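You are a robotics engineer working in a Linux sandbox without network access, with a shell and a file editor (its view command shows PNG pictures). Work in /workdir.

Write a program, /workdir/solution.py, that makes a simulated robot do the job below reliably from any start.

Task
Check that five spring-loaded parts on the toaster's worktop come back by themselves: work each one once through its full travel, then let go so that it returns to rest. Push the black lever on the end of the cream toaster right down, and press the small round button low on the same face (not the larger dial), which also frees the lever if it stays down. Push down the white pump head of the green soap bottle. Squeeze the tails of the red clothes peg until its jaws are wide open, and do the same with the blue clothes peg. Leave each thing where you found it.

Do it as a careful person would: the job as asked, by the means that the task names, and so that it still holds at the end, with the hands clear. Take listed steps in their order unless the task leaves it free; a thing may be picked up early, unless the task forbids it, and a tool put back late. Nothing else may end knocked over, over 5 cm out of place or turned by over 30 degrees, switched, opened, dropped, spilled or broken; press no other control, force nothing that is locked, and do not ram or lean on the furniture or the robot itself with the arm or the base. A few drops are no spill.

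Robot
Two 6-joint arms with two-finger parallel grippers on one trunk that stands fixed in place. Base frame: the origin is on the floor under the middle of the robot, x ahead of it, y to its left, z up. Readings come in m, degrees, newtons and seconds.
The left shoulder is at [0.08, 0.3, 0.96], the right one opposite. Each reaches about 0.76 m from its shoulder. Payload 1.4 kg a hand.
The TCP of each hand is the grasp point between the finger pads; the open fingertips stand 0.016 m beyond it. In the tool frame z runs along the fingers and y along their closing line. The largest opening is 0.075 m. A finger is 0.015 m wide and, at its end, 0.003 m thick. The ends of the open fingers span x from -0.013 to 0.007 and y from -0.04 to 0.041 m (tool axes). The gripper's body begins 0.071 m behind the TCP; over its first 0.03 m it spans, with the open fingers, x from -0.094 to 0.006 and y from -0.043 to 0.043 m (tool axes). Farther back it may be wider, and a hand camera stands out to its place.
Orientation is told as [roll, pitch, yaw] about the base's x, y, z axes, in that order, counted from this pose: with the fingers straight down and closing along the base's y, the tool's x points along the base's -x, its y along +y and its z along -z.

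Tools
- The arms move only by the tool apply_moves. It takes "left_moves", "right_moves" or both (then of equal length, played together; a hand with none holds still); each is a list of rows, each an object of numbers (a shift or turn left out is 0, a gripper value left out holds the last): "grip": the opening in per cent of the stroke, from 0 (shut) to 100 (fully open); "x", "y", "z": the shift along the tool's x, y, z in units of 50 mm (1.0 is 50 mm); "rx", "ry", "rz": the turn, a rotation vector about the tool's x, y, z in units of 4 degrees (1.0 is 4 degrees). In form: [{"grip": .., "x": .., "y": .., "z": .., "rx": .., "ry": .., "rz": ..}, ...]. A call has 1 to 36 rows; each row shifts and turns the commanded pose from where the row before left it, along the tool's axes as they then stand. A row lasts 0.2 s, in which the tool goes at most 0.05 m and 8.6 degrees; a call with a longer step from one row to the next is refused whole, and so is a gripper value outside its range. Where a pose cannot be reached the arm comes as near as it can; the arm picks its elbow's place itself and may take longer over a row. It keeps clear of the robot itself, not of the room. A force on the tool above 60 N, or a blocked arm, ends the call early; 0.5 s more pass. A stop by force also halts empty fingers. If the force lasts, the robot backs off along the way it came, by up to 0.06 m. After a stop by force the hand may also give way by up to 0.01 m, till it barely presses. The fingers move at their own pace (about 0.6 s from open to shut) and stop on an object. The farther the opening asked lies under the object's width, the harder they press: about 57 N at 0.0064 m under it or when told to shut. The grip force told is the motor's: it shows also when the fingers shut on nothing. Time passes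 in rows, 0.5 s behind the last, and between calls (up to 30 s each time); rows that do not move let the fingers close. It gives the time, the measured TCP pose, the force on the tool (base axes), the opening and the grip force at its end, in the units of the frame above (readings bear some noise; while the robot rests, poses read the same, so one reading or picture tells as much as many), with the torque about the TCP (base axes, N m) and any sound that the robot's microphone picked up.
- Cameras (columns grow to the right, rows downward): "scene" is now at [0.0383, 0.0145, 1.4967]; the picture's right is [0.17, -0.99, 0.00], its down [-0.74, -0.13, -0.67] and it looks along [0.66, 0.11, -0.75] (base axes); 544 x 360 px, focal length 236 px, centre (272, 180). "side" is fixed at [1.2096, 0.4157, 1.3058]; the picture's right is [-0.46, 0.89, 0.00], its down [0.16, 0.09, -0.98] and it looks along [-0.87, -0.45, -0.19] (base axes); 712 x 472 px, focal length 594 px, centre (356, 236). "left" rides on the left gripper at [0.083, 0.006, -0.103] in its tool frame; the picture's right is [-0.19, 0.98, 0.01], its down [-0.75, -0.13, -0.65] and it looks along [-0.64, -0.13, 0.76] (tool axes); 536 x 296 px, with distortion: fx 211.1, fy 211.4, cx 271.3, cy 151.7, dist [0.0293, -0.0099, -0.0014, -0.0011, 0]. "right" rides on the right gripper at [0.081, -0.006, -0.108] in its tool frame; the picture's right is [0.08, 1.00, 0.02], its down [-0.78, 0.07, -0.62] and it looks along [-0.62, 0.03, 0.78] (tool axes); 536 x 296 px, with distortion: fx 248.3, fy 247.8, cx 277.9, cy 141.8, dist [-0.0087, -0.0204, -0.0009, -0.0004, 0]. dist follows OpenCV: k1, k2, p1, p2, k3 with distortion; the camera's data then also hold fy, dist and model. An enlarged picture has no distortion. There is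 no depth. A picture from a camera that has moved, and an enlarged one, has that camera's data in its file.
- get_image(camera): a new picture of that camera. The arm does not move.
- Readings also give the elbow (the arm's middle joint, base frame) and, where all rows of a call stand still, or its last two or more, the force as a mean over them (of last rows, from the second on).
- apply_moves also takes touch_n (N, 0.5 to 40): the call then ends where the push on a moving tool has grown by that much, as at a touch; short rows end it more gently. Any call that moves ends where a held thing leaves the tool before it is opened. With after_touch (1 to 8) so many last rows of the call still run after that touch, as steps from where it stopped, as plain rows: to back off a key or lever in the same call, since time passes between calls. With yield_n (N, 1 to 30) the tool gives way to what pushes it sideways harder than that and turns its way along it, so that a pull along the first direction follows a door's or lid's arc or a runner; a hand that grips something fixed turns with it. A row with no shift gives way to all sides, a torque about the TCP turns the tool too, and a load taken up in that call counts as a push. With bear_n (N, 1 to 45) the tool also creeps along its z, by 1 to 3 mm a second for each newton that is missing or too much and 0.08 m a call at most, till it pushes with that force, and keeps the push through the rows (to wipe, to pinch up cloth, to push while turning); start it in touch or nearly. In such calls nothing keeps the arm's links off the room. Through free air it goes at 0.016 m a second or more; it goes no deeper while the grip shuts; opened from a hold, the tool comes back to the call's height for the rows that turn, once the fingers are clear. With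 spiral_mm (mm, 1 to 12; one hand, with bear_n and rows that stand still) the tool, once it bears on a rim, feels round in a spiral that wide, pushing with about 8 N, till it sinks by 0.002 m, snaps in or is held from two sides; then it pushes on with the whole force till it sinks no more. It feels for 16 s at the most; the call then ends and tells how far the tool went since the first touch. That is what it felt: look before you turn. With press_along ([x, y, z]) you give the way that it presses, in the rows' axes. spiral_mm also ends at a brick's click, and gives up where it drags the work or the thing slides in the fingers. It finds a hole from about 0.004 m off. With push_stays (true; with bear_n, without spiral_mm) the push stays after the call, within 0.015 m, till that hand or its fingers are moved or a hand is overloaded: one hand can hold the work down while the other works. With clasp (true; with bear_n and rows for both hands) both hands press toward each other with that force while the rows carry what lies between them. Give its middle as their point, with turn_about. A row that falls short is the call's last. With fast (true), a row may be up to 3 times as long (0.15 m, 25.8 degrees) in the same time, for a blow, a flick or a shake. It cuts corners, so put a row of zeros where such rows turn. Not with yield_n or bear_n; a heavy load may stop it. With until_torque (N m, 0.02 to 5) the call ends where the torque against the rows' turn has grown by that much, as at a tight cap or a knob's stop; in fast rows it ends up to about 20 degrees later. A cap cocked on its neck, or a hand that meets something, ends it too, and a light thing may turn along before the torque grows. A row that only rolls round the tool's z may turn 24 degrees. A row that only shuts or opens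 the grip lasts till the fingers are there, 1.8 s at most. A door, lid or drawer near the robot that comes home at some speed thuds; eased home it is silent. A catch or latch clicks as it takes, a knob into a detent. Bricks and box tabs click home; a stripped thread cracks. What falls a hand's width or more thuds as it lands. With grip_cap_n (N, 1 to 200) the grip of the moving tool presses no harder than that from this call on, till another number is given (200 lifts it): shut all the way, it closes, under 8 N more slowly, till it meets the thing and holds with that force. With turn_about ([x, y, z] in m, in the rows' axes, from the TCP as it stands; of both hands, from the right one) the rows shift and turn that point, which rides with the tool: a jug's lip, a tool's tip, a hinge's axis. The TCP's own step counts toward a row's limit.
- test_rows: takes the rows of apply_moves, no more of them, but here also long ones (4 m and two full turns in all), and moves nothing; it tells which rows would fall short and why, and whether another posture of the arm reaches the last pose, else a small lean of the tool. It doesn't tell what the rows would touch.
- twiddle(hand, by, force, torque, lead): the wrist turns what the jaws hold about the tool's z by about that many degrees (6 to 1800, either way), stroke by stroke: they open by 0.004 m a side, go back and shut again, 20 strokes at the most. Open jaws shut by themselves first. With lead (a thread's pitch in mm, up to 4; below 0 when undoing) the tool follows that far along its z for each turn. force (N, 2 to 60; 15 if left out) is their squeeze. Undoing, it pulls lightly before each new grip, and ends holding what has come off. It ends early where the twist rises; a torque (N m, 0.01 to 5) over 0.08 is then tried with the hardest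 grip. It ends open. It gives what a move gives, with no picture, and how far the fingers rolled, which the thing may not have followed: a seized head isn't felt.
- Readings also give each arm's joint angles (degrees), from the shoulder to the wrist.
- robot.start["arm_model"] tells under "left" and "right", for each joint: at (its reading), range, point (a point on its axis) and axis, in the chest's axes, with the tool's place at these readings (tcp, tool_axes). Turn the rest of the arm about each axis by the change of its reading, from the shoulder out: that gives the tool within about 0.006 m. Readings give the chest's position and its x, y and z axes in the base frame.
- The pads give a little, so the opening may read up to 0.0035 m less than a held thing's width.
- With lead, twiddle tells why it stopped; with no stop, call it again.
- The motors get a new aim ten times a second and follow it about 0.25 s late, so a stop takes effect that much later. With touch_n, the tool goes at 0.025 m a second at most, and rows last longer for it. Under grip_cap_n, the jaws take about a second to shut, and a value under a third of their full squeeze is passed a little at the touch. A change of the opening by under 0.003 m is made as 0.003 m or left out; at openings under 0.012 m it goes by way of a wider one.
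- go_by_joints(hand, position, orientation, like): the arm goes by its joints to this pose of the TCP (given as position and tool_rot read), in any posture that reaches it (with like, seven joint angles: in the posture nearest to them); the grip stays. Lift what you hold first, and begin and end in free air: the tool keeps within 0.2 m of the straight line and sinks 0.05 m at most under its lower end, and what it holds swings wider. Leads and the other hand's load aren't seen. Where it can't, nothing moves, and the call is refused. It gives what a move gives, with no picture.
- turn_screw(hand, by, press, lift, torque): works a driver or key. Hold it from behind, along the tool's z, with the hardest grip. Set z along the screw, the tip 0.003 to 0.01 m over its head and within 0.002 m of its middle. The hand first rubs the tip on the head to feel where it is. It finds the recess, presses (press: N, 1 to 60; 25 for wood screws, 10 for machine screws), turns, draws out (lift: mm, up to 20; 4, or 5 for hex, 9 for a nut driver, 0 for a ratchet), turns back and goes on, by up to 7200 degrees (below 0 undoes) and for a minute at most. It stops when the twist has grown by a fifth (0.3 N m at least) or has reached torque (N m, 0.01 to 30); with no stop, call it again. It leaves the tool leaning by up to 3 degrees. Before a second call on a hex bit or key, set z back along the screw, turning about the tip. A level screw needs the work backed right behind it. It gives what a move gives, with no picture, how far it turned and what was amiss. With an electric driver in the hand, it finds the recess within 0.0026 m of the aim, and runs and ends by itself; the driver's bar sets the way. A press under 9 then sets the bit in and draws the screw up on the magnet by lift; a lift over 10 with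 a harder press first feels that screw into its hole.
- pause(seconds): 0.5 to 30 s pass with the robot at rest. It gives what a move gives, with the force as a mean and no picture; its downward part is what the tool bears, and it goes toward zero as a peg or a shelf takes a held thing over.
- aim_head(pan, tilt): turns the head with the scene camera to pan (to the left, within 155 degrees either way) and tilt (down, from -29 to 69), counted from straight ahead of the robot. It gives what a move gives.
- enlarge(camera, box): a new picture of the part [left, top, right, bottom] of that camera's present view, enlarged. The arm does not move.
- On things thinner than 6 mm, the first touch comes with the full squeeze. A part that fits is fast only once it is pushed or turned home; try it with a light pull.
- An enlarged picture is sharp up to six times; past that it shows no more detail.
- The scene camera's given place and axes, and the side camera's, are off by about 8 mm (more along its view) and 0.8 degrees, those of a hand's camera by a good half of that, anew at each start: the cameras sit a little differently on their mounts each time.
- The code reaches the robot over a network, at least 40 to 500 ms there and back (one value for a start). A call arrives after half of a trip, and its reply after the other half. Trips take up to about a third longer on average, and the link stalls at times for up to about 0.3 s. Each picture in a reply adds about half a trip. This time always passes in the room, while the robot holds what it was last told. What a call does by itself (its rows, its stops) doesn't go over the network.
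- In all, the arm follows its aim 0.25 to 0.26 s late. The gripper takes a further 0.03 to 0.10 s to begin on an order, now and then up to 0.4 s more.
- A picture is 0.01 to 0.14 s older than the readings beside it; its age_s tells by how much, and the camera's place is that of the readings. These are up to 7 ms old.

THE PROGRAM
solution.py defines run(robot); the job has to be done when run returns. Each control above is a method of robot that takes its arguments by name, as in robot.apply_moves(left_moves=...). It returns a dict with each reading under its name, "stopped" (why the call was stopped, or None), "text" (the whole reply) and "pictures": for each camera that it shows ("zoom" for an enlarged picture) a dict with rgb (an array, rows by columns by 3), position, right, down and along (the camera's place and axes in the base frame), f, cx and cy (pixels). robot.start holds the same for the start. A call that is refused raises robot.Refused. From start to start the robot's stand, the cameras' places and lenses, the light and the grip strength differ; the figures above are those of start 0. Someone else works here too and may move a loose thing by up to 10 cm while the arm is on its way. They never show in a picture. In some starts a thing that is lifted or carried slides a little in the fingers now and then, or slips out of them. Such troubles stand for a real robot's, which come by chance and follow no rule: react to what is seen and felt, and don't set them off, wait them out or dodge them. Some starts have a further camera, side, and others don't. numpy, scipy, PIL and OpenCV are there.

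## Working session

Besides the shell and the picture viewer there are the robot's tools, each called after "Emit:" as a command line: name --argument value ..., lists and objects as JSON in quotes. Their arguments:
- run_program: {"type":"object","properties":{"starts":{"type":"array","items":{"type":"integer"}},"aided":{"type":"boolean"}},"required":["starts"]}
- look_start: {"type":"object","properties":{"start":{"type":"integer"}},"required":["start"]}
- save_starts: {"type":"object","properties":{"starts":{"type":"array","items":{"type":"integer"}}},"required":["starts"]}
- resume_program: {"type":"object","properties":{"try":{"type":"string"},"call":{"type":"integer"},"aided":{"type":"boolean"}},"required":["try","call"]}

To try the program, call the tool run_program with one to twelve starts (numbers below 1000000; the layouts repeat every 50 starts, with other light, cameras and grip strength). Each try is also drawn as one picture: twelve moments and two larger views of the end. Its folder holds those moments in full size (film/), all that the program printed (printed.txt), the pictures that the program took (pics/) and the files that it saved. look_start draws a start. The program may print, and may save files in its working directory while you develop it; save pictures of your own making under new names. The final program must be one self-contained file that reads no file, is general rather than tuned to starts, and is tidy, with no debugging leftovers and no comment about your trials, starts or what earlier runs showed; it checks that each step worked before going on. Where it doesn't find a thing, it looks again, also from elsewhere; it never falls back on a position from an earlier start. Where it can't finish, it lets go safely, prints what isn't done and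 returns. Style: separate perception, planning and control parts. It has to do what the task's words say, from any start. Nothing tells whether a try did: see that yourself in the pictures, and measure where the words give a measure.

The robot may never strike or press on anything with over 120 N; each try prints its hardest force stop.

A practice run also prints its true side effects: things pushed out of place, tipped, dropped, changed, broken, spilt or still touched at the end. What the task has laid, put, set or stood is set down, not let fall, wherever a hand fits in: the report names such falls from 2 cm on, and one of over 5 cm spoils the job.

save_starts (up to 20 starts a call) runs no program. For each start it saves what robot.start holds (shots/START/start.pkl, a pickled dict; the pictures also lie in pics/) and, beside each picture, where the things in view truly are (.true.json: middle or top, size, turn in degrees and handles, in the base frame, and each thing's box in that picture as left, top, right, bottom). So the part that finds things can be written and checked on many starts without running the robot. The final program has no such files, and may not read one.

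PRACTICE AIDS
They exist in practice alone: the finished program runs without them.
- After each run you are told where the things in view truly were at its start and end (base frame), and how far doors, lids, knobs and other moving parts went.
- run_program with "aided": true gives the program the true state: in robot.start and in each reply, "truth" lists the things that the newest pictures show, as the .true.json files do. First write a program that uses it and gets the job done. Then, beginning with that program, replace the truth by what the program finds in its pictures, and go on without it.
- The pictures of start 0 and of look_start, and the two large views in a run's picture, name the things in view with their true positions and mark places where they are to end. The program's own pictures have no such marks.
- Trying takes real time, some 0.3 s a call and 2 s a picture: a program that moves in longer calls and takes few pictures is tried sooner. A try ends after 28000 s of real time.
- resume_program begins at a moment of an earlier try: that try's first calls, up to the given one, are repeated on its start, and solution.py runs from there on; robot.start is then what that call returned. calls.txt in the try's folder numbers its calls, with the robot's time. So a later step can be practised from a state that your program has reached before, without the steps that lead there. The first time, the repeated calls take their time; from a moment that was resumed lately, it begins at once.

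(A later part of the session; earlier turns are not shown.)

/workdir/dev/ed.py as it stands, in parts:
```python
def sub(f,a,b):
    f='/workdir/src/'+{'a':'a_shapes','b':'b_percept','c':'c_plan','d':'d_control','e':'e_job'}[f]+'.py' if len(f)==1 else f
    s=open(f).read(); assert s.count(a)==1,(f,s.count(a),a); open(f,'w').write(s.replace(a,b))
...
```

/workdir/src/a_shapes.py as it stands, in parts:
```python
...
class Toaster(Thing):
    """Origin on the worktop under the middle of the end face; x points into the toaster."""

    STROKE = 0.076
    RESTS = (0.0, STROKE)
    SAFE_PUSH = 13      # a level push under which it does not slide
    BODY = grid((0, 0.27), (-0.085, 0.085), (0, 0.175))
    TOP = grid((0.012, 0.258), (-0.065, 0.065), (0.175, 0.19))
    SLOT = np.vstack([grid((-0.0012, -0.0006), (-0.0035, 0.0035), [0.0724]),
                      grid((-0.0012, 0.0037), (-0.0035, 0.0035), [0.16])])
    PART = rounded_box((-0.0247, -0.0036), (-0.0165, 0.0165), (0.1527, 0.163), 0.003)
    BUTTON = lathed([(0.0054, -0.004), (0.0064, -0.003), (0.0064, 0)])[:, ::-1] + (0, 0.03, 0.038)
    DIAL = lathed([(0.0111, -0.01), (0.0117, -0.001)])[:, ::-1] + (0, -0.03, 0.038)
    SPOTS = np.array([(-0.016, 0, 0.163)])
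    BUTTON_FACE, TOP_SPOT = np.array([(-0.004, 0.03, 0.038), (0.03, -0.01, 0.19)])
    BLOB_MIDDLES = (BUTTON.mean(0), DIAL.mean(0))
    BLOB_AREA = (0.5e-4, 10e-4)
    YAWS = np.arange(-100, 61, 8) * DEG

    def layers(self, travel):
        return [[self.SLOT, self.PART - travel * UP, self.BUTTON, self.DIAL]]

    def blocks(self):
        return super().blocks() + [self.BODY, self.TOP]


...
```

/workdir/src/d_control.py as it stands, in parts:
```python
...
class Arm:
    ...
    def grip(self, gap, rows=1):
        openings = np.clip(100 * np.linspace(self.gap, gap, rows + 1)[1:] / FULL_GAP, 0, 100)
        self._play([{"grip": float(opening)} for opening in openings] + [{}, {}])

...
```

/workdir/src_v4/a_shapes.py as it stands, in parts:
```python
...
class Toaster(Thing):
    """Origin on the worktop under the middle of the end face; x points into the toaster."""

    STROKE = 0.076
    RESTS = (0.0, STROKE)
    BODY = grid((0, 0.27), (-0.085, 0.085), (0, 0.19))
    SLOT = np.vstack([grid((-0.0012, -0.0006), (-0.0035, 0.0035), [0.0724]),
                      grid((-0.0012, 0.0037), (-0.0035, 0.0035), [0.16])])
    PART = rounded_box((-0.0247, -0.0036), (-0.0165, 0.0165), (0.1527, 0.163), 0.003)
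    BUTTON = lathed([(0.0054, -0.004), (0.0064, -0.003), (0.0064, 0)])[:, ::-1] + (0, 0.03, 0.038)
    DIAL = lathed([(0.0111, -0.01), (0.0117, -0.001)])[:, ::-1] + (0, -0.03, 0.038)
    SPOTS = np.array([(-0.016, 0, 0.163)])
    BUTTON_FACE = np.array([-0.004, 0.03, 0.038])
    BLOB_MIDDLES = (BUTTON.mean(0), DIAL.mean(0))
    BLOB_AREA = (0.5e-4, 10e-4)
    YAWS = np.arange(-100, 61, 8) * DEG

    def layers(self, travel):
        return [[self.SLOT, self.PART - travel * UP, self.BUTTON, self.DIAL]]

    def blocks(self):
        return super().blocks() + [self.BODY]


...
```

```bash
cd /workdir && cat src/d_control.py src/e_job.py
```

```text
# ------------------------------------------------------------------------------- control

class Arm:
    """Drives one arm. Postures passed in and out are true ones: readings plus the seen offsets."""

    USUAL_LAG = np.array([0.3, 0.7, 0.7, 0.6, 0.4, 0.3]) * DEG
    MOST_GIVE = 0.001

    def __init__(self, robot, side):
        self.robot, self.side = robot, side
        self.model = ArmModel(robot.start, side)
        self.offsets = self.unloaded_offsets = np.zeros(6)
        self.lags = np.array([-self.USUAL_LAG, self.USUAL_LAG])
        self.sounds, self.approach, self.mount_checked = "", None, False
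        self._read(robot.start)
        self.aim, self.force = self.motors, 0.0
        self.trail = way_from_rest(self.model, self.motors)
        self.rest = self.trail[0]

    @property
    def joints(self):
        return self.motors + self.offsets

    def tip(self):
        return self.model.pose(self.joints, self.approach.tool_point)[0]

    def depth(self):
        """How far the tool point is past the approach's place."""
        return (self.tip() - self.approach.place()) @ self.approach.direction()

    def miss(self):
        """How far the tool point is beside the approach's line."""
        return np.linalg.norm(self.tip() - self.approach.place(-self.depth()))

    def correct(self, offsets):
        self.offsets = offsets
        if not self.force:
            self.unloaded_offsets = offsets

    def _read(self, reply):
        self.motors = np.array(reply[self.side + "_joint angles"])[self.model.used] * DEG
        self.gap = reply[self.side + "_finger_gap"]
        self.sounds += str(reply.get("heard") or "")

    def _call(self, control, **arguments):
        """Makes a call that moves the arm; tells what went wrong in it, if anything."""
        try:
            reply = control(**arguments)
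        except self.robot.Refused as refusal:
            return f"refused: {refusal}"
        self._read(reply)
        return reply["stopped"] or ("out of reach" if "out of reach" in reply["text"] else None)

    def _play(self, rows):
        for first in range(0, len(rows), 36):
            moves = {self.side + "_moves": rows[first:first + 36]}
            trouble = self._call(self.robot.apply_moves, **moves)
            if trouble:
                self.settle(self.motors)
                raise Setback(f"the {self.side} arm stopped: {trouble}")

    def _drive(self, postures, pace):
        """Leads the motors' aim through the postures, by about pace metres in a row."""
        aims = np.vstack([self.aim, np.clip(postures - self.offsets, self.model.low, self.model.high)])
        aims = np.vstack([np.linspace(a, b, 5)[:-1] for a, b in itertools.pairwise(aims)] + [aims[-1]])
        shifts, turns = self._steps(aims)
        lengths = np.maximum(np.linalg.norm(shifts, axis=1), 0.33 * np.linalg.norm(turns, axis=1))
        along = np.append(0, np.cumsum(lengths + 1e-9))
        time = np.linspace(0, 1, int(np.ceil(along[-1] / pace)) + 1)
        eased = along[-1] * time ** 2 * (3 - 2 * time)
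        aims = np.column_stack([np.interp(eased, along, angles) for angles in aims.T])
        shifts, turns = self._steps(aims)
        rows = [dict(zip(("x", "y", "z", "rx", "ry", "rz"), map(float, row)))
                for row in np.hstack([shifts / 0.05, turns / (4 * DEG)])]
        self.aim = aims[-1]
        self._play(rows + [{}])

    def _steps(self, postures):
        places, axes = self.model.pose(postures)
        back = np.swapaxes(axes[:-1], -1, -2)
        return turned(back, np.diff(places, axis=0)), rotation_vector(back @ axes[1:])

    def _lag(self, way):
        """How far friction keeps the joints behind their aim when they are to go that way."""
        return self.lags.mean(0) + np.ptp(self.lags, axis=0) / 2 * np.clip(way / (0.3 * DEG), -1, 1)

    def follow(self, postures, pace):
        """Moves through free air, and notes how far the joints lag."""
        before, way = self.motors, postures[-1] - postures[-2]
        self._drive(postures[1:] + self._lag(way), pace)
        lag, moved = self.aim - self.motors, self.motors - before
        if np.abs(lag).max() > 4 * DEG:
            self.settle(self.motors)
            raise Setback(f"the {self.side} arm is held back")
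        telling = np.flatnonzero((moved * np.sign(way) > 0.5 * DEG) & (np.abs(lag) < 2 * DEG))
        rising = (way[telling] > 0).astype(int)
        self.lags[rising, telling] += 0.3 * (lag[telling] - self.lags[rising, telling])

    def settle(self, motors):
        """Has the robot itself set its aim to a posture close by, which clears any slip of it."""
        place, axes = self.model.pose(motors)
        angles = Rotation.from_matrix(axes @ FINGERS_DOWN).as_euler("xyz", degrees=True)
        like = np.zeros(7)
        like[self.model.used] = motors / DEG
        trouble = self._call(self.robot.go_by_joints, hand=self.side, position=place.tolist(),
                             orientation=angles.tolist(), like=like.tolist())
        self.aim, self.force = self.motors if trouble else motors, 0.0

    def set_out(self, path, approach):
        """Goes from rest to where an approach begins."""
        self.trail = path - self.offsets
        self.follow(path, 0.027)
        self.approach = approach

    def withdraw(self):
        """Goes to rest by the way it came."""
        nearest = np.linalg.norm(self.trail - self.motors, axis=1).argmin()
        self.follow(np.vstack([self.motors, self.trail[nearest::-1]]) + self.offsets, 0.027)
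        self.settle(self.rest)

    def _posture_at(self, place):
        return self.model.solve(place, self.approach.axes, self.approach.tool_point, self.joints,
                                margin=np.abs(self.offsets) + DEG)[0]

    def go(self, place, pace=0.006):
        """A short free move of the approach's tool point."""
        self.follow(np.linspace(self.joints, self._posture_at(place), 4), pace)

    def bear(self, depth, force=0.0):
        """Aims so that, held at that depth, the tool point pushes along the approach with a force."""
        approach = self.approach
        posture = self._posture_at(approach.place(-depth))
        lead = self.model.lead(posture, approach.tool_point, force * approach.direction())
        self.force = force
        self._drive(posture + self._lag(posture - self.joints) + lead, 0.005)

    def grip(self, gap, rows=1):
        openings = np.clip(100 * np.linspace(self.gap, gap, rows + 1)[1:] / FULL_GAP, 0, 100)
        self._play([{"grip": float(opening)} for opening in openings] + [{}, {}])

    def touch(self):
        """Goes on along the approach till the tool stays behind its aim, and rests there lightly."""
        wanted = self.depth()
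        while self.depth() < 0.015:
            before = self.depth()
            wanted += 0.004
            self.bear(wanted)
            if wanted - self.depth() > 0.005 and self.depth() - before < 0.0015:
                self.bear(self.depth(), 2.5)
                return
        raise Setback(f"the fingers met nothing beside the {self.approach.thing.name}")

    def lean_harder(self, step):
        """Adds to the push, if the arm can, and follows the part for as long as it gives way."""
        approach = self.approach
        strength = self.model.strength(self.motors, approach.tool_point, approach.direction())
        if strength < self.force + 1:
            return False
        force = min(self.force + max(step, 0.1 * self.force), strength)
        for _ in range(8):
            before = self.depth()
            self.bear(before, force)
            if self.depth() > approach.contact.stroke + 0.012 + force * self.MOST_GIVE:
                self.bear(self.depth())
                self.go(self.tip() - 0.03 * approach.axes[:, 2])
                raise Setback(f"the fingers slipped off the {approach.thing.name}")
            if self.depth() - before < 0.006:
                break
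        return True

    def slide(self, place, axes):
        """Slides a held thing just over the worktop, till the tool has that place and those axes."""
        approach, lift = self.approach, 0.002 * UP
        shares = np.linspace(0, 1, 6)[:, None]
        turns = Rotation.from_rotvec(shares * rotation_vector(axes @ approach.axes.T)).as_matrix()
        places = self.tip() + shares * (place - self.tip()) + lift
        postures, _ = self.model.solve(places, turns @ approach.axes, approach.tool_point,
                                       self.joints, margin=np.abs(self.offsets) + DEG)
        approach.axes, self.force = axes, 0.0
        self.follow(np.vstack([self.joints, postures]), 0.006)

    def let_go(self):
        """Lets a sprung part push the fingers back, no faster than they yield, and draws off."""
        if self.approach is None:
            return
        approach = self.approach
        while self.force > 0:
            self.bear(self.depth(), max(0.85 * self.force - 2.2, 0))
        if self.gap < approach.contact.gap - 0.005:
            self.grip(approach.contact.gap, rows=6)
        self.offsets = self.unloaded_offsets
        if self.depth() > -0.018:
            self.go(self.tip() - (self.depth() + 0.022) * approach.direction())
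        self.follow(np.array([self.motors, self.trail[-1]]) + self.offsets, 0.012)
        self.approach = None


class Eyes:
    """Takes the pictures and keeps the worktop's state up to date."""

    HEAD_AIMS = ((0, 47), (14, 43), (-14, 52))
    OFFSET_SPREAD = np.array([0.7, 1, 1, 2.5, 2.5, 2.5]) * DEG

    def __init__(self, robot, worktop):
        self.robot, self.worktop = robot, worktop
        self.head_aim = self.wide_view = None

    def _enlarge(self, camera, wide_view, pixels, margin):
        reply = self.robot.enlarge(camera=camera, box=wide_view.box_round(pixels, margin))
        return View(reply["pictures"]["zoom"])

    def _head_view(self, points, margin):
        return self._enlarge("scene", self.wide_view, self.wide_view.project(points), margin)

    def _aim_head(self, aim):
        if aim != self.head_aim:
            self.robot.aim_head(pan=aim[0], tilt=aim[1])
            self.wide_view = View(self.robot.get_image(camera="scene")["pictures"]["scene"])
            self.head_aim = aim

    def _hidden(self, view, thing):
        """The part of a head camera's picture in which the bottle would hide another thing."""
        bottle = self.worktop.bottle
        if thing is bottle or bottle.state is None:
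            return None
        return cv2.dilate(paint(view.size, sum(view.draw(bottle, bottle.state), [])), np.ones((7, 7)))

    def _confirm(self, thing, guess):
        """Fits the thing in a close picture by the head camera; tells whether it is there."""
        view = self._head_view(thing.corners(guess), 10)
        state, met = fit_in_view(view, thing, guess, 30, self._hidden(view, thing))
        if met < thing.CRISP_SHARE or abs(state[SCALE] - 1) > 0.15:
            return False
        thing.state = state
        if thing is self.worktop.toaster:
            self.worktop.height = state[HEIGHT]
        return True

    def _find(self, overview, thing):
        guesses = sightings(overview, thing, self.worktop.height, self._hidden(overview, thing))
        if thing.state is not None:
            guesses += [thing.with_travel(travel) for travel in thing.RESTS]
        return any(self._confirm(thing, guess) for guess in guesses)

    def survey(self, wanted, things=None):
        """Finds the things with the head camera, and looks round if the wanted one is missing."""
        missing = things or self.worktop.things
        for aim in self.HEAD_AIMS:
            self._aim_head(aim)
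            area = grid((0.3, 0.75), (-0.28, 0.28), self.worktop.height + np.array([0, 0.1]))
            overview = self._head_view(area @ rotation(UP, aim[0] * DEG).T, 0)
            missing = [thing for thing in missing if not self._find(overview, thing)]
            if all(thing is not wanted and thing.state is not None for thing in missing):
                return
        if wanted in missing:
            raise Setback(f"the {wanted.name} was not found")

    def is_at_rest(self, thing):
        """Whether the thing's sprung part fits the head camera's picture better at rest than in."""
        self.survey(thing, [thing])
        view = self._head_view(thing.corners(), 10)
        fits = [fit_in_view(view, thing, thing.with_travel(travel), 10, self._hidden(view, thing))
                for travel in (0, thing.STROKE)]
        return share_met(fits[0]) >= share_met(fits[1])

    def check_mount(self, arm):
        """Finds how the hand camera sits on its bracket, unless that is known already."""
        if arm.mount_checked:
            return
        model, wide = arm.model, arm.model.wide_view
        fits = [(model.mount, 0.6)]
        for gap in (FULL_GAP, 0.055, 0.035):
            arm.grip(gap)
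            tips = wide.project(np.vstack(both_fingers(FINGER_END, arm.gap)), model.mount)
            fits.append(fit_mount(self._enlarge(arm.side, wide, tips, 30), model.mount, arm.gap))
            if share_met(fits[-1]) > 0.85:
                break
        model.mount, arm.mount_checked = max(fits, key=share_met)[0], True

    def look(self, arm, rough=False, travel=None):
        """Fits the thing in the hand camera's picture: corrects its state and the arm's offsets.

        travel tells about how far the sprung part is in by now. Gives whether the thing was seen.
        """
        thing, model, wide = arm.approach.thing, arm.model, arm.model.wide_view
        margin = 70 if rough else 30
        guess = np.concatenate([thing.state, arm.offsets])
        spread = np.concatenate([[0.01, 0.01, 0.007, 1.5 * DEG, 0, 0], self.OFFSET_SPREAD])
        spread *= 1.0 if rough else 0.4
        if travel is not None:
            guess[TRAVEL], spread[TRAVEL] = travel, 0.003
        pixels = wide.project(thing.corners(guess), model.camera(arm.joints))
        view = self._enlarge(arm.side, wide, pixels, margin)

        def draw(numbers):
            return view.draw(thing, numbers[:6], model.camera(arm.motors + numbers[6:]))
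        numbers, met = fit_outline([view.tone(colour) for colour in thing.colours], draw, guess,
                                   spread, margin * view.focal / wide.focal, 4 if rough else 3,
                                   gripper_mask(view, model.mount, arm.gap))
        if met > thing.CRISP_SHARE and np.abs(numbers[6:] / self.OFFSET_SPREAD).max() < 5:
            thing.state = numbers[:6]
            arm.correct(numbers[6:])
            return True
        return not rough and self.look(arm, True, travel)

    def guide(self, arm, rough=False):
        if not self.look(arm, rough):
            raise Setback(f"the {arm.approach.thing.name} is not where it was seen")

# ------------------------------------------------------------------------------- the job

class Job:
    ATTEMPTS = 5
    MOST_PUSH = 47

    def __init__(self, robot):
        self.worktop = Worktop()
        self.eyes = Eyes(robot, self.worktop)
        self.arms = [Arm(robot, "left"), Arm(robot, "right")]
        self.arms_out = self.arms[::-1]     # away from rest, in the order in which they set out
        self.tried_axes, self.strokes, self.setbacks = [], 0, 0

    def carry_out(self):
        """Does the steps in their order; gives the names of those that were not done."""
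        toaster, bottle, red_peg, blue_peg = self.worktop.things
        steps = [("toaster lever", self.push_down, toaster, False),
                 ("toaster button", self.press_button, toaster, True),
                 ("soap pump", self.push_down, bottle, True),
                 ("red peg", self.squeeze, red_peg, True),
                 ("blue peg", self.squeeze, blue_peg, True)]
        return [step[0] for step in steps if not self.attempt(*step)]

    def attempt(self, name, work, thing, springs_back):
        """Works a part once and sees that it is back; tries anew where it could not be worked."""
        self.tried_axes, self.strokes, self.setbacks, worked = [], 0, 0, False
        while not worked and self.setbacks < self.ATTEMPTS and self.strokes < thing.MOST_STROKES:
            try:
                self.clear_hands()
                self.eyes.survey(thing)
                work(thing)
                worked = True
            except Setback as setback:
                print(f"{name}: {setback}")
                self.setbacks += 1
        for _ in range(self.ATTEMPTS):
            try:
                self.clear_hands()
                return worked and (not springs_back or self.eyes.is_at_rest(thing))
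            except Setback as setback:
                print(f"after the {name}: {setback}")
        return False

    def clear_hands(self, but=0):
        """Lets go gently and brings the arms to rest, out of the head's view; but so many stay."""
        while len(self.arms_out) > but:
            arm = self.arms_out[-1]
            arm.let_go()
            arm.withdraw()
            self.arms_out.pop()
            self.eyes.check_mount(arm)

    def reach(self, contact):
        """Brings the better free arm to where its camera sees the thing."""
        self.worktop.busy_arm = None
        for busy in self.arms_out:
            centres, radii = busy.model.balls(busy.joints, busy.gap)
            self.worktop.busy_arm = contact.thing.to_base(busy.approach.thing.to_local(centres)), radii
        plans = [(*best_approach(self.worktop, arm.model, arm.rest, contact, self.tried_axes), arm)
                 for arm in self.arms if arm not in self.arms_out]
        cost, approach, lookout, arm = min(plans, key=lambda plan: plan[0])
        if not np.isfinite(cost):
            raise Setback(f"no hand gets at the {contact.thing.name}")
        self.tried_axes.append(approach.axes)
        arm.grip(contact.gap)
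        arm.correct(arm.offsets / 2)
        path = route(self.worktop, arm.model, arm.joints, lookout, contact.gap)
        self.arms_out.append(arm)
        arm.set_out(path, approach)
        self.eyes.guide(arm, rough=True)
        return arm

    def close_in(self, contact, short_by):
        """Brings a hand's fingers to just short of the contact, guided by its camera."""
        arm = self.reach(contact)
        approach = arm.approach
        arm.go(approach.place(short_by + 0.016))
        self.eyes.guide(arm)
        for share in (1, 0.7, 0.7, 0.5, 0.5):    # play in the joints can make a full step overshoot
            arm.go(arm.tip() + share * (approach.place(short_by) - arm.tip()))
            self.eyes.guide(arm)
            if arm.miss() < 0.0025:
                break
        if arm.miss() > 0.005:
            raise Setback(f"the fingers do not line up with the {contact.thing.name}")
        return arm

    def push_down(self, thing):
        """Pushes a part right down; where one arm is too weak, the other one joins in beside it."""
        if self.lean_home(thing, thing.SPOTS[0]):
            return
        for spot in list(thing.SPOTS[1:]) * 3:
            try:
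                if self.lean_home(thing, spot):
                    return
                break
            except Setback as setback:
                print(f"second hand: {setback}")
                self.clear_hands(but=1)
        if thing.state[TRAVEL] < thing.STROKE - 0.002:
            raise Setback(f"the {thing.name} is too stiff")

    def lean_home(self, thing, spot):
        """Leans a free hand on a part ever harder; tells whether more force moved it no farther."""
        contact = leaning_contact(thing, spot, thing.PART, thing.STROKE)
        arm = self.close_in(contact, 0.008 - thing.state[TRAVEL])
        self.strokes += len(self.arms_out) == 1
        arm.bear(thing.state[TRAVEL])
        travels = {0.0: -np.inf}
        while sum(each.force for each in self.arms) < self.MOST_PUSH and arm.lean_harder(2):
            if arm.depth() > min(thing.STROKE - 0.008, thing.state[TRAVEL] + 0.02):
                if not self.eyes.look(arm, travel=min(arm.depth(), thing.STROKE)):
                    continue
                travel = travels[arm.force] = arm.depth()
                thing.state = thing.with_travel(min(travel, thing.STROKE))
                before = max(far for force, far in travels.items() if force <= max(arm.force - 4, 0))
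                if thing.STROKE - 0.0045 < travel < before + 0.0007:
                    return True
        return False

    def press_button(self, toaster):
        """Presses the button, which clicks early in its travel: at about half of the full force."""
        arm = self.close_in(poking_contact(toaster), 0.006)
        arm.sounds, enough = "", np.inf
        arm.bear(0.001)
        while arm.force < min(enough + 3, toaster.SAFE_PUSH):
            arm.bear(arm.depth() + 0.001, arm.force + 1.5)
            if arm.miss() > 0.007:
                raise Setback("the fingers slipped off the button")
            if "click" in arm.sounds:
                enough = min(enough, 1.75 * arm.force)
        if arm.force < enough:
            raise Setback("the button did not go home")

    def squeeze(self, peg):
        """Shuts the fingers on the tails; their opening, and a thud, tell that the tails have met."""
        arm = self.close_in(pinching_contact(peg), 0.014)
        if peg.as_found is None:
            peg.as_found = arm.approach.thing.state
        arm.touch()
        arm.grip(peg.TAIL_WIDTH + 0.009, rows=2)    # a tilted hand has to sink as it shuts
        arm.sounds = ""
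        arm.grip(0)
        least, most = np.array(peg.SQUEEZED_WIDTH) * peg.state[SCALE]
        if not least < arm.gap < most + 0.0015 * ("thud" in arm.sounds):
            peg.overlap += 0.004 if arm.gap <= least else -0.003
            raise Setback(f"the fingers shut to {1000 * arm.gap:.1f} mm, not on the tails' ends")
        self.put_back(arm, peg)

    def put_back(self, arm, peg):
        """Lets go of a held peg where and how it was found, and sees that it lies so."""
        approach = arm.approach
        along_fingers = np.cross(approach.axes[:, 1], UP)
        along_fingers *= along_fingers @ approach.thing.forward()
        shift, turn = peg.way_back(approach.thing.state, approach.contact.spot)
        turn -= np.arcsin(np.cross(approach.thing.forward(), unit(along_fingers))[2])
        shift[HEIGHT] = 0
        arm.slide(*best_release(self.worktop, arm.model, arm.joints, approach, shift, turn))
        self.clear_hands()
        self.eyes.survey(peg, [peg])
        shift, turn = peg.way_back(peg.state)
        if abs(turn) > 24 * DEG or np.linalg.norm(shift[:2]) > 0.04:
            raise Setback("it does not lie as it was found")


def run(robot):
    not_done = Job(robot).carry_out()
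    print("Not done: " + ", ".join(not_done) if not_done else "All five parts came back.")
```

```bash
cd /workdir && cat dev/build.sh dev/ed.py dev/sum.sh && ls dev && cat dev/harness.py 2>/dev/null | head -120
```

```text
#!/bin/sh
# build.sh final | build.sh [step words to keep]
cd /workdir; cat src/*.py > solution.py
[ "$1" = final ] || { echo "ONLY='$*'.split()" >> solution.py; cat dev/harness.py >> solution.py; }
python3 -c "import solution"
def sub(f,a,b):
    f='/workdir/src/'+{'a':'a_shapes','b':'b_percept','c':'c_plan','d':'d_control','e':'e_job'}[f]+'.py' if len(f)==1 else f
    s=open(f).read(); assert s.count(a)==1,(f,s.count(a),a); open(f,'w').write(s.replace(a,b))
def between(f,a,b,new):
    f='/workdir/src/'+{'a':'a_shapes','b':'b_percept','c':'c_plan','d':'d_control','e':'e_job'}[f]+'.py' if len(f)==1 else f
    s=open(f).read(); i=s.index(a); j=s.index(b,i+1) if b else len(s); open(f,'w').write(s[:i]+new+s[j:])
#!/bin/sh
for d in /workdir/runs/$1_*; do echo "== $(basename $d)"; grep -E "DID|PRINT|STOP None|rest .* False|END|Error|line [0-9]" $d/events.txt | sed -e "s/, / /g; s/-0\.0\b/0/g; s/ 0\.0\b/ 0/g; s/\[0\.0\b/[0/g; s/soap bottle/bottle/; s/DID //; s/'//g" | cut -c1-130; done
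build.sh
but.py
cases.py
collect.py
common.py
drv.py
e1.py
e2.py
e3.py
e4.py
ed.py
evs.sh
explib.py
fingers.py
fingers2.py
fittest.py
handtest.py
harness.py
headtest.py
kin.py
lagfit.py
mounttest.py
moved.py
ov.py
peg.sh
pegfit.py
plantest.py
play.py
refine2.py
reft.py
reft2.py
replay.py
res.py
slip.py
slip2.py
sum.sh
surveytest.py
travtest.py
x1.py
x2.py
xlib.py

# ==== development harness
import pickle, traceback, time as _time
np.set_printoptions(precision=4,suppress=True,linewidth=200)
EV=[]
def ev(*a): EV.append(f'{len(REC.log)-1:3d} '+' '.join(str(x) for x in a))
class Rec:
    def __init__(s,robot):
        s.r=robot; s.start=robot.start; s.Refused=robot.Refused; s.log=[('start',{},robot.start)]; s.truth={}; s.last=robot.start; s.note(robot.start)
    def note(s,r):
        for t in r.get('truth',[]):
            k=t['name']
            if k=='clothes peg':
                J=[j for j in r['truth'] if 'peg jaw' in j['name']] or [j for j in s.truth.values() if 'peg jaw' in j['name']]
                J=[j for j in J if np.linalg.norm(np.array(j['pivot'])-t['centre'])<.02]
                k=J[0]['name']+'b' if J else 'x'
            s.truth[k]=t
    def __getattr__(s,n):
        def f(**k):
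            r=getattr(s.r,n)(**k); s.log.append((n,k,r)); s.note(r)
            if 'left_position' in r: s.last=r
            if r.get('heard') or r['stopped']: ev('HEARD/STOP',r.get('heard'),r['stopped'])
            return r
        return f
def true_states(L):
    N={t['name']:t for t in L}; S={}
    if 'toaster' in N:
        t=N['toaster']; y=(t['yaw']+90)*DEG
        S['toaster']=np.r_[np.array(t['centre'][:2])-0.135*np.array([np.cos(y),np.sin(y)]),t['foot_top_z'][0],y,1,N['toaster lever']['now'] if 'toaster lever' in N else 0]
    if 'washing-up liquid pump' in N:
        t=N['washing-up liquid pump']; S['soap bottle']=np.r_[t['centre'][:2],t['foot_top_z'][0],(t['yaw']-90)*DEG,1,0]
    for nm,j in(('red peg','seventh clothes peg jaw'),('blue peg','ninth clothes peg jaw')):
        if j in N:
            c=[t for t in L if t['name']=='clothes peg' and np.linalg.norm(np.array(t['centre'])-N[j]['pivot'])<0.015]
            if c: S[nm]=np.r_[N[j]['pivot'],(c[0]['yaw']-90)*DEG,c[0]['size'][1]/0.072,N[j]['now']*DEG]
    return S
def vs(thing):
    t=true_states(list(REC.truth.values())).get(thing.name)
    if t is None or thing.state is None: return thing.state
    d=thing.state-t; d[3]=(d[3]+np.pi)%(2*np.pi)-np.pi
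    return 'err',(d*[1e3,1e3,1e3,1/DEG,100,1e3]).round(1).tolist()
def nows():
    return [REC.truth.get(k,{}).get('now') for k in('toaster lever','toaster cancel button','washing-up liquid pump head','seventh clothes peg jaw','ninth clothes peg jaw')]
def moved(name):
    a=[x for x in (true_states(r.get('truth',[])).get(name) for c,k,r in REC.log) if x is not None]
    return a and ((a[-1]-a[0])[:4]*[1e3,1e3,1e3,1/DEG]).round().astype(int).tolist()
FITS={}; DRIVES=[]
_fit=fit_outline
def fit_outline(tone,draw,guess,spread,reach,slack,hidden=None):
    r=_fit(tone,draw,guess,spread,reach,slack,hidden)
    FITS.setdefault(CUR[0],[]).append((r[1],draw(r[0]),None if hidden is None else np.packbits(hidden),guess,r[0])); return r
def wrap(cls,name,after):
    f=getattr(cls,name)
    def g(s,*a,**k):
        r=None
        try:
            r=f(s,*a,**k); return r
        finally: after(s,r,*a,**k)
    setattr(cls,name,g)
CUR=[0]
wrap(View,'__init__',lambda s,r,p:setattr(s,'idx',len(REC.log)-1))
wrap(View,'tone',lambda s,r,c:CUR.__setitem__(0,s.idx))
def mets(): return [round(float(f[0]),2) for f in FITS.get(len(REC.log)-1,[])][-6:]
def rel(arm): return arm.approach and ((arm.tip()-arm.approach.place())@rotation(UP,arm.approach.thing.state[YAW])*1e3).round(1).tolist()
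wrap(Eyes,'_confirm',lambda s,r,t,g:ev('head',t.name,mets(),vs(t)))
wrap(Eyes,'is_at_rest',lambda s,r,t:ev('rest',t.name,r,mets()))
wrap(Eyes,'check_mount',lambda s,r,a:ev('mount',a.side,mets(),a.model.mount[0]))
_lk=Eyes.look; LOOKS=[]
def look(s,a,rough=False,travel=None):
    t=a.approach.thing
    i=len(REC.log); LOOKS.append((i,a.side,t.name,a.motors.copy(),a.offsets.copy(),a.gap,a.model.mount,t.state.copy(),true_states(list(REC.truth.values())).get(t.name),dict(rough=rough,travel=travel),a.approach.tool_point,a.approach.contact.spot))
    try: return _lk(s,a,rough,travel)
    finally: ev('look',t.name,[round(float(f[0]),2) for f in FITS.get(i,[])],vs(t),'off',(a.offsets/DEG).round(1).tolist(),'rel',rel(a),'trav',round(t.state[5],4))
Eyes.look=look
wrap(Arm,'go',lambda s,r,p,*x,**k:ev('go',s.side,'miss',((s.tip()-p)*1e3).round(1).tolist(),'rel',rel(s)))
wrap(Arm,'bear',lambda s,r,p,f=0,*x,**k:ev('bear',round(float(f),1),'rel',rel(s),'F',REC.last[s.side+'_ft_force'],nows(),moved(s.approach.thing.name)))
wrap(Arm,'grip',lambda s,r,*x,**k:ev('grip',s.side,s.gap,REC.last[s.side+'_finger_force'],'rel',rel(s),nows(),s.approach and moved(s.approach.thing.name)))
wrap(Arm,'_drive',lambda s,r,p,pace,*x,**k:DRIVES.append((len(REC.log)-1,s.side,pace,s.aim.copy(),s.motors.copy(),s.lags.copy())))
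for _n in('push_down','press_button','squeeze'): wrap(Job,_n,lambda s,r,t,_n=_n:ev('DID',_n,t.name,r,[(a.side[0],round(float(a.force),1),a.gap,rel(a)) for a in s.arms if a.approach],nows()))
wrap(Arm,'slide',lambda s,r,p,R:ev('grip slide rel',rel(s),'tipover',round(np.arcsin(R[2,1])/DEG),'askew',round(np.arcsin(R[:,1]@s.approach.thing.forward())/DEG),nows(),moved(s.approach.thing.name)))
_ba=best_approach
def best_approach(w,m,seed,c,*a,**k):
    r=_ba(w,m,seed,c,*a,**k)
    if r[1] is not None:
        R=r[1].axes; z=R[:,2]; h=np.arctan2(z[1],z[0]); l=np.arccos(np.clip(-z[2],-1,1)); ro=rotation_vector(hand_axes(h,l).T@R)[2]
        ev('plan',c.thing.name,round(r[0],1),np.round(np.array([h,l,ro])/DEG).astype(int).tolist(),'tipover',round(np.arcsin(R[2,1])/DEG),'askew',round(np.arcsin(R[:,1]@c.thing.forward())/DEG))
    return r
_at=Job.attempt
Job.attempt=lambda s,name,*a: _at(s,name,*a) if not ONLY or any(k in name for k in ONLY) else True
_ji=Job.__init__
def _init(s,robot):
    global JOB
    JOB=s; _ji(s,robot)
Job.__init__=_init
_run=run; _print=print
def print(*a): ev('PRINT',*a)
def run(robot):
    global REC
    REC=Rec(robot)
    try: _run(REC)
    except Exception: ev(traceback.format_exc())
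    finally:
        S0={}; S1=true_states(list(REC.truth.values()))
        for c,k,r in REC.log[::-1]: S0.update(true_states(r.get('truth',[])))
        ev('END t',REC.last['time_s'],'cpu',round(_time.process_time()),'moved',[(k[:4],int(1e3*np.linalg.norm((S1[k]-S0[k])[:3])),int(round((S1[k]-S0[k])[3]/DEG))) for k in S0])
        pickle.dump(REC.log,open('log.pkl','wb')); pickle.dump((FITS,DRIVES,LOOKS),open('fits.pkl','wb')); open('events.txt','w').write('\n'.join(EV)+'\n')
```

```bash
cd /workdir && cp -r src src_v6 && cat > tmp/e.py <<'EOF'
exec(open('dev/ed.py').read())
sub('d','''            self.grip(approach.contact.gap, rows=6)
''','''            self.grip(approach.contact.gap)     # at once: a peg would creep out of slow fingers
''')
sub('a','''    BUTTON_FACE, TOP_SPOT = np.array([(-0.004, 0.03, 0.038), (0.03, -0.01, 0.19)])
''','''    BUTTON_FACE = np.array([-0.004, 0.03, 0.038])
''')
EOF
python3 tmp/e.py && sh dev/build.sh
```

```text
(no output)
```

Emit:
run_program --starts '[1,2,4,5,6,7]' --aided true

```text
start 1: the program ran to its end; ended at 278 s after 205 calls; force stops 0; side effects: spilled 3 ml or g; picture: runs/030_start1/film.png
truly, at the start (base frame, m): toaster lever middle [0.713, -0.237, 1.033], slid to -0.0 (shut 0.0, open 0.076); washing-up liquid pump head middle [0.627, 0.12, 1.071], slid to -0.0 (shut 0.0, open 0.016); seventh clothes peg jaw middle [0.584, 0.077, 0.912], turned to -0.0 degrees (shut 0.0, open 16.0); ninth clothes peg jaw middle [0.492, -0.099, 0.912], turned to -0.0 degrees (shut 0.0, open 16.0); clothes peg middle [0.501, -0.095, 0.912], turned 32.0 degrees; toaster browning dial middle [0.621, -0.17, 0.945], turned to 100.0 degrees (shut 0.0, open 250.0); clothes peg middle [0.594,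 0.078, 0.912], turned 11.0 degrees; washing-up liquid pump middle [0.642, 0.131, 0.974], turned -53.0 degrees; toaster middle [0.732, -0.261, 1.002], turned -141.0 degrees
truly, at the end (base frame, m): toaster lever middle [0.713, -0.237, 1.033], slid to -0.0 (shut 0.0, open 0.076); washing-up liquid pump head middle [0.628, 0.12, 1.071], slid to -0.0 (shut 0.0, open 0.016); seventh clothes peg jaw middle [0.582, 0.064, 0.912], turned to -0.0 degrees (shut 0.0, open 16.0); ninth clothes peg jaw middle [0.489, -0.101, 0.912], turned to -0.0 degrees (shut 0.0, open 16.0); clothes peg middle [0.498, -0.097, 0.912], turned 33.0 degrees; toaster browning dial middle [0.621, -0.17, 0.945], turned to 100.0 degrees (shut 0.0, open 250.0); washing-up liquid pump middle [0.642, 0.131, 0.974], turned -53.0 degrees; toaster middle [0.732, -0.261, 1.002], turned -141.0 degrees; clothes peg middle [0.591, 0.067, 0.912], turned 24.0 degrees
truly, parts that move: toaster lever slides from 0 (shut) to 76 (open) mm: -0 at the start, -0 to 76 on the way, -0 at the end; washing-up liquid pump head slides from 0 (shut) to 16 (open) mm: -0 at the start, -0 to 16 on the way, -0 at the end; seventh clothes peg jaw turns from 0 (shut) to 16 (open) degrees: -0 at the start, -0 to 16 on the way, -0 at the end; ninth clothes peg jaw turns from 0 (shut) to 16 (open) degrees: -0 at the start, -0 to 16 on the way, -0 at the end; toaster browning dial turns from 0 (shut) to 250 (open) degrees: 100 at the start, 100 to 100 on the way, 100 at the end; toaster cancel button slides from 0 (shut) to 2 (open) mm: -0 at the start, -0 to 2 on the way, -0 at the end; kettle switch turns from 0 (shut) to 14 (open) degrees: 0 at the start, 0 to 0 on the way, 0 at the end; kettle lid turns from 0 (shut) to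 82 (open) degrees: -0 at the start, -0 to -0 on the way, -0 at the end

start 2: the program ran to its end; ended at 250 s after 187 calls; force stops 0; side effects: spilled 3 ml or g; picture: runs/030_start2/film.png
truly, at the start (base frame, m): toaster lever middle [0.614, -0.236, 1.031], slid to -0.0 (shut 0.0, open 0.076); toaster cancel button middle [0.568, -0.136, 0.942], slid to -0.0 (shut 0.0, open 0.002); washing-up liquid pump head middle [0.591, 0.068, 1.068], slid to -0.0 (shut 0.0, open 0.016); seventh clothes peg jaw middle [0.473, 0.029, 0.91], turned to -0.0 degrees (shut 0.0, open 16.0); ninth clothes peg jaw middle [0.392, -0.103, 0.91], turned to -0.0 degrees (shut 0.0, open 16.0); clothes peg middle [0.401, -0.102, 0.91], turned 11.0 degrees; toaster browning dial middle [0.52, -0.172, 0.942], turned to 100.0 degrees (shut 0.0, open 250.0); clothes peg middle [0.482, 0.03, 0.91], turned 17.0 degrees; washing-up liquid pump middle [0.609, 0.073, 0.972], turned -73.0 degrees; toaster middle [0.634, -0.26, 0.999], turned -140.0 degrees
truly, at the end (base frame, m): toaster lever middle [0.614, -0.236, 1.031], slid to -0.0 (shut 0.0, open 0.076); toaster cancel button middle [0.568, -0.136, 0.942], slid to -0.0 (shut 0.0, open 0.002); washing-up liquid pump head middle [0.591, 0.068, 1.069], slid to -0.0 (shut 0.0, open 0.016); seventh clothes peg jaw middle [0.467, 0.029, 0.91], turned to -0.0 degrees (shut 0.0, open 16.0); ninth clothes peg jaw middle [0.395, -0.104, 0.91], turned to -0.0 degrees (shut 0.0, open 16.0); toaster browning dial middle [0.52, -0.172, 0.942], turned to 100.0 degrees (shut 0.0, open 250.0); clothes peg middle [0.404, -0.103, 0.91], turned 12.0 degrees; toaster middle [0.634, -0.26, 0.999], turned -140.0 degrees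; hood isolator switch middle [0.641, -0.487, 1.2], turned to 0.0 degrees (shut 0.0, open 50.0); fridge isolator switch middle [0.672, -0.461, 1.2], turned to 0.0 degrees (shut 0.0, open 50.0); clothes peg middle [0.476, 0.031, 0.91], turned 17.0 degrees; washing-up liquid pump middle [0.608, 0.073, 0.972], turned -72.0 degrees; oven isolator switch middle [0.703, -0.435, 1.2], turned to 0.0 degrees (shut 0.0, open 50.0); dishwasher isolator switch middle [0.733, -0.409, 1.2], turned to 0.0 degrees (shut 0.0, open 50.0)
truly, parts that move: toaster lever slides from 0 (shut) to 76 (open) mm: -0 at the start, -0 to 76 on the way, -0 at the end; toaster cancel button slides from 0 (shut) to 2 (open) mm: -0 at the start, -0 to 2 on the way, -0 at the end; washing-up liquid pump head slides from 0 (shut) to 16 (open) mm: -0 at the start, -0 to 16 on the way, -0 at the end; seventh clothes peg jaw turns from 0 (shut) to 16 (open) degrees: -0 at the start, -0 to 16 on the way, -0 at the end; ninth clothes peg jaw turns from 0 (shut) to 16 (open) degrees: -0 at the start, -0 to 16 on the way, -0 at the end; toaster browning dial turns from 0 (shut) to 250 (open) degrees: 100 at the start, 100 to 100 on the way, 100 at the end; hood isolator switch turns from 0 (shut) to 50 (open) degrees: 0 at the start, 0 to 0 on the way, 0 at the end; fridge isolator switch turns from 0 (shut) to 50 (open) degrees: 0 at the start, 0 to 0 on the way, 0 at the end

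start 4: the program ran to its end; ended at 316 s after 233 calls; force stops 0; side effects: spilled 3 ml or g; picture: runs/030_start4/film.png
truly, at the start (base frame, m): toaster lever middle [0.597, -0.205, 1.044], slid to -0.0 (shut 0.0, open 0.076); washing-up liquid pump head middle [0.587, 0.09, 1.082], slid to -0.0 (shut 0.0, open 0.016); seventh clothes peg jaw middle [0.435, 0.014, 0.923], turned to -0.0 degrees (shut 0.0, open 16.0); ninth clothes peg jaw middle [0.335, -0.107, 0.923], turned to -0.0 degrees (shut 0.0, open 16.0); clothes peg middle [0.341, -0.1, 0.923], turned 58.0 degrees; toaster browning dial middle [0.5, -0.147, 0.956], turned to 100.0 degrees (shut 0.0, open 250.0); washing-up liquid pump middle [0.585, 0.107, 0.985], turned 6.0 degrees; clothes peg middle [0.444, 0.017, 0.923], turned 26.0 degrees; toaster middle [0.619, -0.228, 1.013], turned -136.0 degrees; saucepan middle [0.721, 0.293, 0.967], turned -154.0 degrees; saucepan lid middle [0.797, 0.329, 1.033], turned -154.0 degrees; baking cupboard right door middle [0.372, 0.06, 0.517], turned to 0.0 degrees (shut 0.0, open 100.0)
truly, at the end (base frame, m): toaster lever middle [0.597, -0.205, 1.044], slid to -0.0 (shut 0.0, open 0.076); toaster cancel button middle [0.546, -0.108, 0.956], slid to -0.0 (shut 0.0, open 0.002); washing-up liquid pump head middle [0.587, 0.089, 1.082], slid to -0.0 (shut 0.0, open 0.016); seventh clothes peg jaw middle [0.436, 0.015, 0.923], turned to -0.0 degrees (shut 0.0, open 16.0); ninth clothes peg jaw middle [0.334, -0.108, 0.923], turned to -0.0 degrees (shut 0.0, open 16.0); toaster browning dial middle [0.5, -0.147, 0.956], turned to 100.0 degrees (shut 0.0, open 250.0); clothes peg middle [0.34, -0.101, 0.923], turned 58.0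 degrees; toaster middle [0.619, -0.228, 1.013], turned -136.0 degrees; washing-up liquid pump middle [0.585, 0.107, 0.985], turned 6.0 degrees; clothes peg middle [0.445, 0.018, 0.923], turned 25.0 degrees; saucepan middle [0.721, 0.293, 0.967], turned -154.0 degrees
truly, parts that move: toaster lever slides from 0 (shut) to 76 (open) mm: -0 at the start, -0 to 76 on the way, -0 at the end; washing-up liquid pump head slides from 0 (shut) to 16 (open) mm: -0 at the start, -0 to 16 on the way, -0 at the end; seventh clothes peg jaw turns from 0 (shut) to 16 (open) degrees: -0 at the start, -0 to 16 on the way, -0 at the end; ninth clothes peg jaw turns from 0 (shut) to 16 (open) degrees: -0 at the start, -0 to 16 on the way, -0 at the end; toaster browning dial turns from 0 (shut) to 250 (open) degrees: 100 at the start, 100 to 100 on the way, 100 at the end; baking cupboard right door turns from 0 (shut) to 100 (open) degrees: 0 at the start, 0 to 0 on the way, 0 at the end; toaster cancel button slides from 0 (shut) to 2 (open) mm: -0 at the start, -0 to 2 on the way, -0 at the end; kettle switch turns from 0 (shut) to 14 (open) degrees: 0 at the start, 0 to 0 on the way, 0 at the end

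start 5: the program ran to its end; ended at 306 s after 199 calls; force stops 0; side effects: spilled 4 ml or g; picture: runs/030_start5/film.png
truly, at the start (base frame, m): toaster lever middle [0.703, -0.239, 1.045], slid to -0.0 (shut 0.0, open 0.076); toaster cancel button middle [0.661, -0.138, 0.956], slid to -0.0 (shut 0.0, open 0.002); washing-up liquid pump head middle [0.671, 0.048, 1.082], slid to -0.0 (shut 0.0, open 0.016); seventh clothes peg jaw middle [0.573, 0.001, 0.923], turned to -0.0 degrees (shut 0.0, open 16.0); ninth clothes peg jaw middle [0.513, -0.049, 0.923], turned to -0.0 degrees (shut 0.0, open 16.0); toaster browning dial middle [0.612, -0.172, 0.956], turned to 100.0 degrees (shut 0.0, open 250.0); clothes peg middle [0.521, -0.048, 0.923], turned 13.0 degrees; toaster middle [0.723, -0.264, 1.013], turned -141.0 degrees; clothes peg middle [0.581, 0.005, 0.923], turned 37.0 degrees; washing-up liquid pump middle [0.684, 0.06, 0.986], turned -48.0 degrees
truly, at the end (base frame, m): toaster lever middle [0.704, -0.239, 1.045], slid to -0.0 (shut 0.0, open 0.076); toaster cancel button middle [0.661, -0.138, 0.956], slid to -0.0 (shut 0.0, open 0.002); washing-up liquid pump head middle [0.671, 0.048, 1.082], slid to -0.0 (shut 0.0, open 0.016); seventh clothes peg jaw middle [0.568, -0.007, 0.923], turned to -0.0 degrees (shut 0.0, open 16.0); ninth clothes peg jaw middle [0.515, -0.048, 0.923], turned to -0.0 degrees (shut 0.0, open 16.0); toaster browning dial middle [0.612, -0.172, 0.956], turned to 100.0 degrees (shut 0.0, open 250.0); clothes peg middle [0.523, -0.047, 0.923], turned 16.0 degrees; toaster middle [0.723, -0.264, 1.013], turned -141.0 degrees; hood isolator switch middle [0.724, -0.49, 1.214], turned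 to 0.0 degrees (shut 0.0, open 50.0); clothes peg middle [0.575, -0.001, 0.923], turned 48.0 degrees; washing-up liquid pump middle [0.684, 0.061, 0.986], turned -47.0 degrees; fridge isolator switch middle [0.756, -0.465, 1.214], turned to 0.0 degrees (shut 0.0, open 50.0)
truly, parts that move: toaster lever slides from 0 (shut) to 76 (open) mm: -0 at the start, -0 to 76 on the way, -0 at the end; toaster cancel button slides from 0 (shut) to 2 (open) mm: -0 at the start, -0 to 2 on the way, -0 at the end; washing-up liquid pump head slides from 0 (shut) to 16 (open) mm: -0 at the start, -0 to 16 on the way, -0 at the end; seventh clothes peg jaw turns from 0 (shut) to 16 (open) degrees: -0 at the start, -0 to 16 on the way, -0 at the end; ninth clothes peg jaw turns from 0 (shut) to 16 (open) degrees: -0 at the start, -0 to 16 on the way, -0 at the end; toaster browning dial turns from 0 (shut) to 250 (open) degrees: 100 at the start, 100 to 100 on the way, 100 at the end; hood isolator switch turns from 0 (shut) to 50 (open) degrees: 0 at the start, 0 to 0 on the way, 0 at the end; fridge isolator switch turns from 0 (shut) to 50 (open) degrees: 0 at the start, 0 to 0 on the way, 0 at the end

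start 6: the program ran to its end; ended at 321 s after 219 calls; force stops 0; side effects: spilled 3 ml or g; picture: runs/030_start6/film.png
truly, at the start (base frame, m): toaster lever middle [0.655, -0.258, 1.039], slid to -0.0 (shut 0.0, open 0.076); toaster cancel button middle [0.611, -0.157, 0.951], slid to -0.0 (shut 0.0, open 0.002); washing-up liquid pump head middle [0.671, 0.069, 1.077], slid to -0.0 (shut 0.0, open 0.016); seventh clothes peg jaw middle [0.508, -0.01, 0.918], turned to -0.0 degrees (shut 0.0, open 16.0); ninth clothes peg jaw middle [0.419, -0.115, 0.918], turned to -0.0 degrees (shut 0.0, open 16.0); clothes peg middle [0.428, -0.116, 0.918], turned -3.0 degrees; toaster browning dial middle [0.563, -0.192, 0.951], turned to 100.0 degrees (shut 0.0, open 250.0); clothes peg middle [0.509, -0.001, 0.918], turned 91.0 degrees; toaster middle [0.675, -0.282, 1.008], turned -141.0 degrees; washing-up liquid pump middle [0.688, 0.063, 0.981], turned -109.0 degrees
truly, at the end (base frame, m): toaster lever middle [0.655, -0.258, 1.039], slid to -0.0 (shut 0.0, open 0.076); toaster cancel button middle [0.611, -0.157, 0.951], slid to -0.0 (shut 0.0, open 0.002); washing-up liquid pump head middle [0.671, 0.07, 1.077], slid to -0.0 (shut 0.0, open 0.016); seventh clothes peg jaw middle [0.506, -0.006, 0.918], turned to -0.0 degrees (shut 0.0, open 16.0); ninth clothes peg jaw middle [0.422, -0.116, 0.918], turned to -0.0 degrees (shut 0.0, open 16.0); clothes peg middle [0.431, -0.117, 0.918], turned -3.0 degrees; toaster browning dial middle [0.563, -0.192, 0.951], turned to 100.0 degrees (shut 0.0, open 250.0); toaster middle [0.675, -0.282, 1.008], turned -141.0 degrees; hood isolator switch middle [0.679, -0.508, 1.209], turned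 to 0.0 degrees (shut 0.0, open 50.0); clothes peg middle [0.507, 0.004, 0.918], turned 92.0 degrees; fridge isolator switch middle [0.71, -0.483, 1.209], turned to 0.0 degrees (shut 0.0, open 50.0); washing-up liquid pump middle [0.688, 0.064, 0.981], turned -109.0 degrees
truly, parts that move: toaster lever slides from 0 (shut) to 76 (open) mm: -0 at the start, -0 to 76 on the way, -0 at the end; toaster cancel button slides from 0 (shut) to 2 (open) mm: -0 at the start, -0 to 2 on the way, -0 at the end; washing-up liquid pump head slides from 0 (shut) to 16 (open) mm: -0 at the start, -0 to 16 on the way, -0 at the end; seventh clothes peg jaw turns from 0 (shut) to 16 (open) degrees: -0 at the start, -0 to 16 on the way, -0 at the end; ninth clothes peg jaw turns from 0 (shut) to 16 (open) degrees: -0 at the start, -0 to 16 on the way, -0 at the end; toaster browning dial turns from 0 (shut) to 250 (open) degrees: 100 at the start, 100 to 100 on the way, 100 at the end; hood isolator switch turns from 0 (shut) to 50 (open) degrees: 0 at the start, 0 to 0 on the way, 0 at the end; fridge isolator switch turns from 0 (shut) to 50 (open) degrees: 0 at the start, 0 to 0 on the way, 0 at the end

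start 7: the program ran to its end; ended at 394 s after 259 calls; force stops 0; side effects: spilled 3 ml or g; picture: runs/030_start7/film.png
truly, at the start (base frame, m): toaster lever middle [0.634, -0.26, 1.032], slid to -0.0 (shut 0.0, open 0.076); toaster cancel button middle [0.583, -0.163, 0.944], slid to -0.0 (shut 0.0, open 0.002); washing-up liquid pump head middle [0.607, 0.064, 1.07], slid to -0.0 (shut 0.0, open 0.016); seventh clothes peg jaw middle [0.515, 0.046, 0.911], turned to -0.0 degrees (shut 0.0, open 16.0); ninth clothes peg jaw middle [0.434, -0.177, 0.911], turned to -0.0 degrees (shut 0.0, open 16.0); clothes peg middle [0.436, -0.168, 0.911], turned 83.0 degrees; toaster browning dial middle [0.537, -0.201, 0.944], turned to 100.0 degrees (shut 0.0, open 250.0); clothes peg middle [0.521, 0.053, 0.911], turned 52.0 degrees; washing-up liquid pump middle [0.625, 0.068, 0.973], turned -77.0 degrees; toaster middle [0.655, -0.283, 1.001], turned -136.0 degrees; saucepan middle [0.698, 0.252, 0.954], turned 174.0 degrees; saucepan lid middle [0.781, 0.244, 1.021], turned 174.0 degrees
truly, at the end (base frame, m): toaster lever middle [0.634, -0.26, 1.032], slid to -0.0 (shut 0.0, open 0.076); toaster cancel button middle [0.583, -0.163, 0.944], slid to -0.0 (shut 0.0, open 0.002); washing-up liquid pump head middle [0.608, 0.064, 1.07], slid to -0.0 (shut 0.0, open 0.016); seventh clothes peg jaw middle [0.516, 0.045, 0.911], turned to -0.0 degrees (shut 0.0, open 16.0); ninth clothes peg jaw middle [0.433, -0.179, 0.911], turned to -0.0 degrees (shut 0.0, open 16.0); clothes peg middle [0.435, -0.169, 0.911], turned 83.0 degrees; toaster browning dial middle [0.537, -0.201, 0.944], turned to 100.0 degrees (shut 0.0, open 250.0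); toaster middle [0.655, -0.283, 1.001], turned -137.0 degrees; clothes peg middle [0.523, 0.052, 0.911], turned 53.0 degrees; hood isolator switch middle [0.676, -0.508, 1.202], turned to 0.0 degrees (shut 0.0, open 50.0); fridge isolator switch middle [0.705, -0.481, 1.202], turned to 0.0 degrees (shut 0.0, open 50.0); washing-up liquid pump middle [0.625, 0.068, 0.973], turned -78.0 degrees; oven isolator switch middle [0.734, -0.453, 1.202], turned to 0.0 degrees (shut 0.0, open 50.0); saucepan middle [0.698, 0.252, 0.954], turned 174.0 degrees; dishwasher isolator switch middle [0.763, -0.426, 1.202], turned to 0.0 degrees (shut 0.0, open 50.0)
truly, parts that move: toaster lever slides from 0 (shut) to 76 (open) mm: -0 at the start, -0 to 76 on the way, -0 at the end; toaster cancel button slides from 0 (shut) to 2 (open) mm: -0 at the start, -0 to 2 on the way, -0 at the end; washing-up liquid pump head slides from 0 (shut) to 16 (open) mm: -0 at the start, -0 to 16 on the way, -0 at the end; seventh clothes peg jaw turns from 0 (shut) to 16 (open) degrees: -0 at the start, -0 to 16 on the way, -0 at the end; ninth clothes peg jaw turns from 0 (shut) to 16 (open) degrees: -0 at the start, -0 to 16 on the way, -0 at the end; toaster browning dial turns from 0 (shut) to 250 (open) degrees: 100 at the start, 100 to 100 on the way, 100 at the end; hood isolator switch turns from 0 (shut) to 50 (open) degrees: 0 at the start, 0 to 0 on the way, 0 at the end; fridge isolator switch turns from 0 (shut) to 50 (open) degrees: 0 at the start, 0 to 0 on the way, 0 at the end
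```

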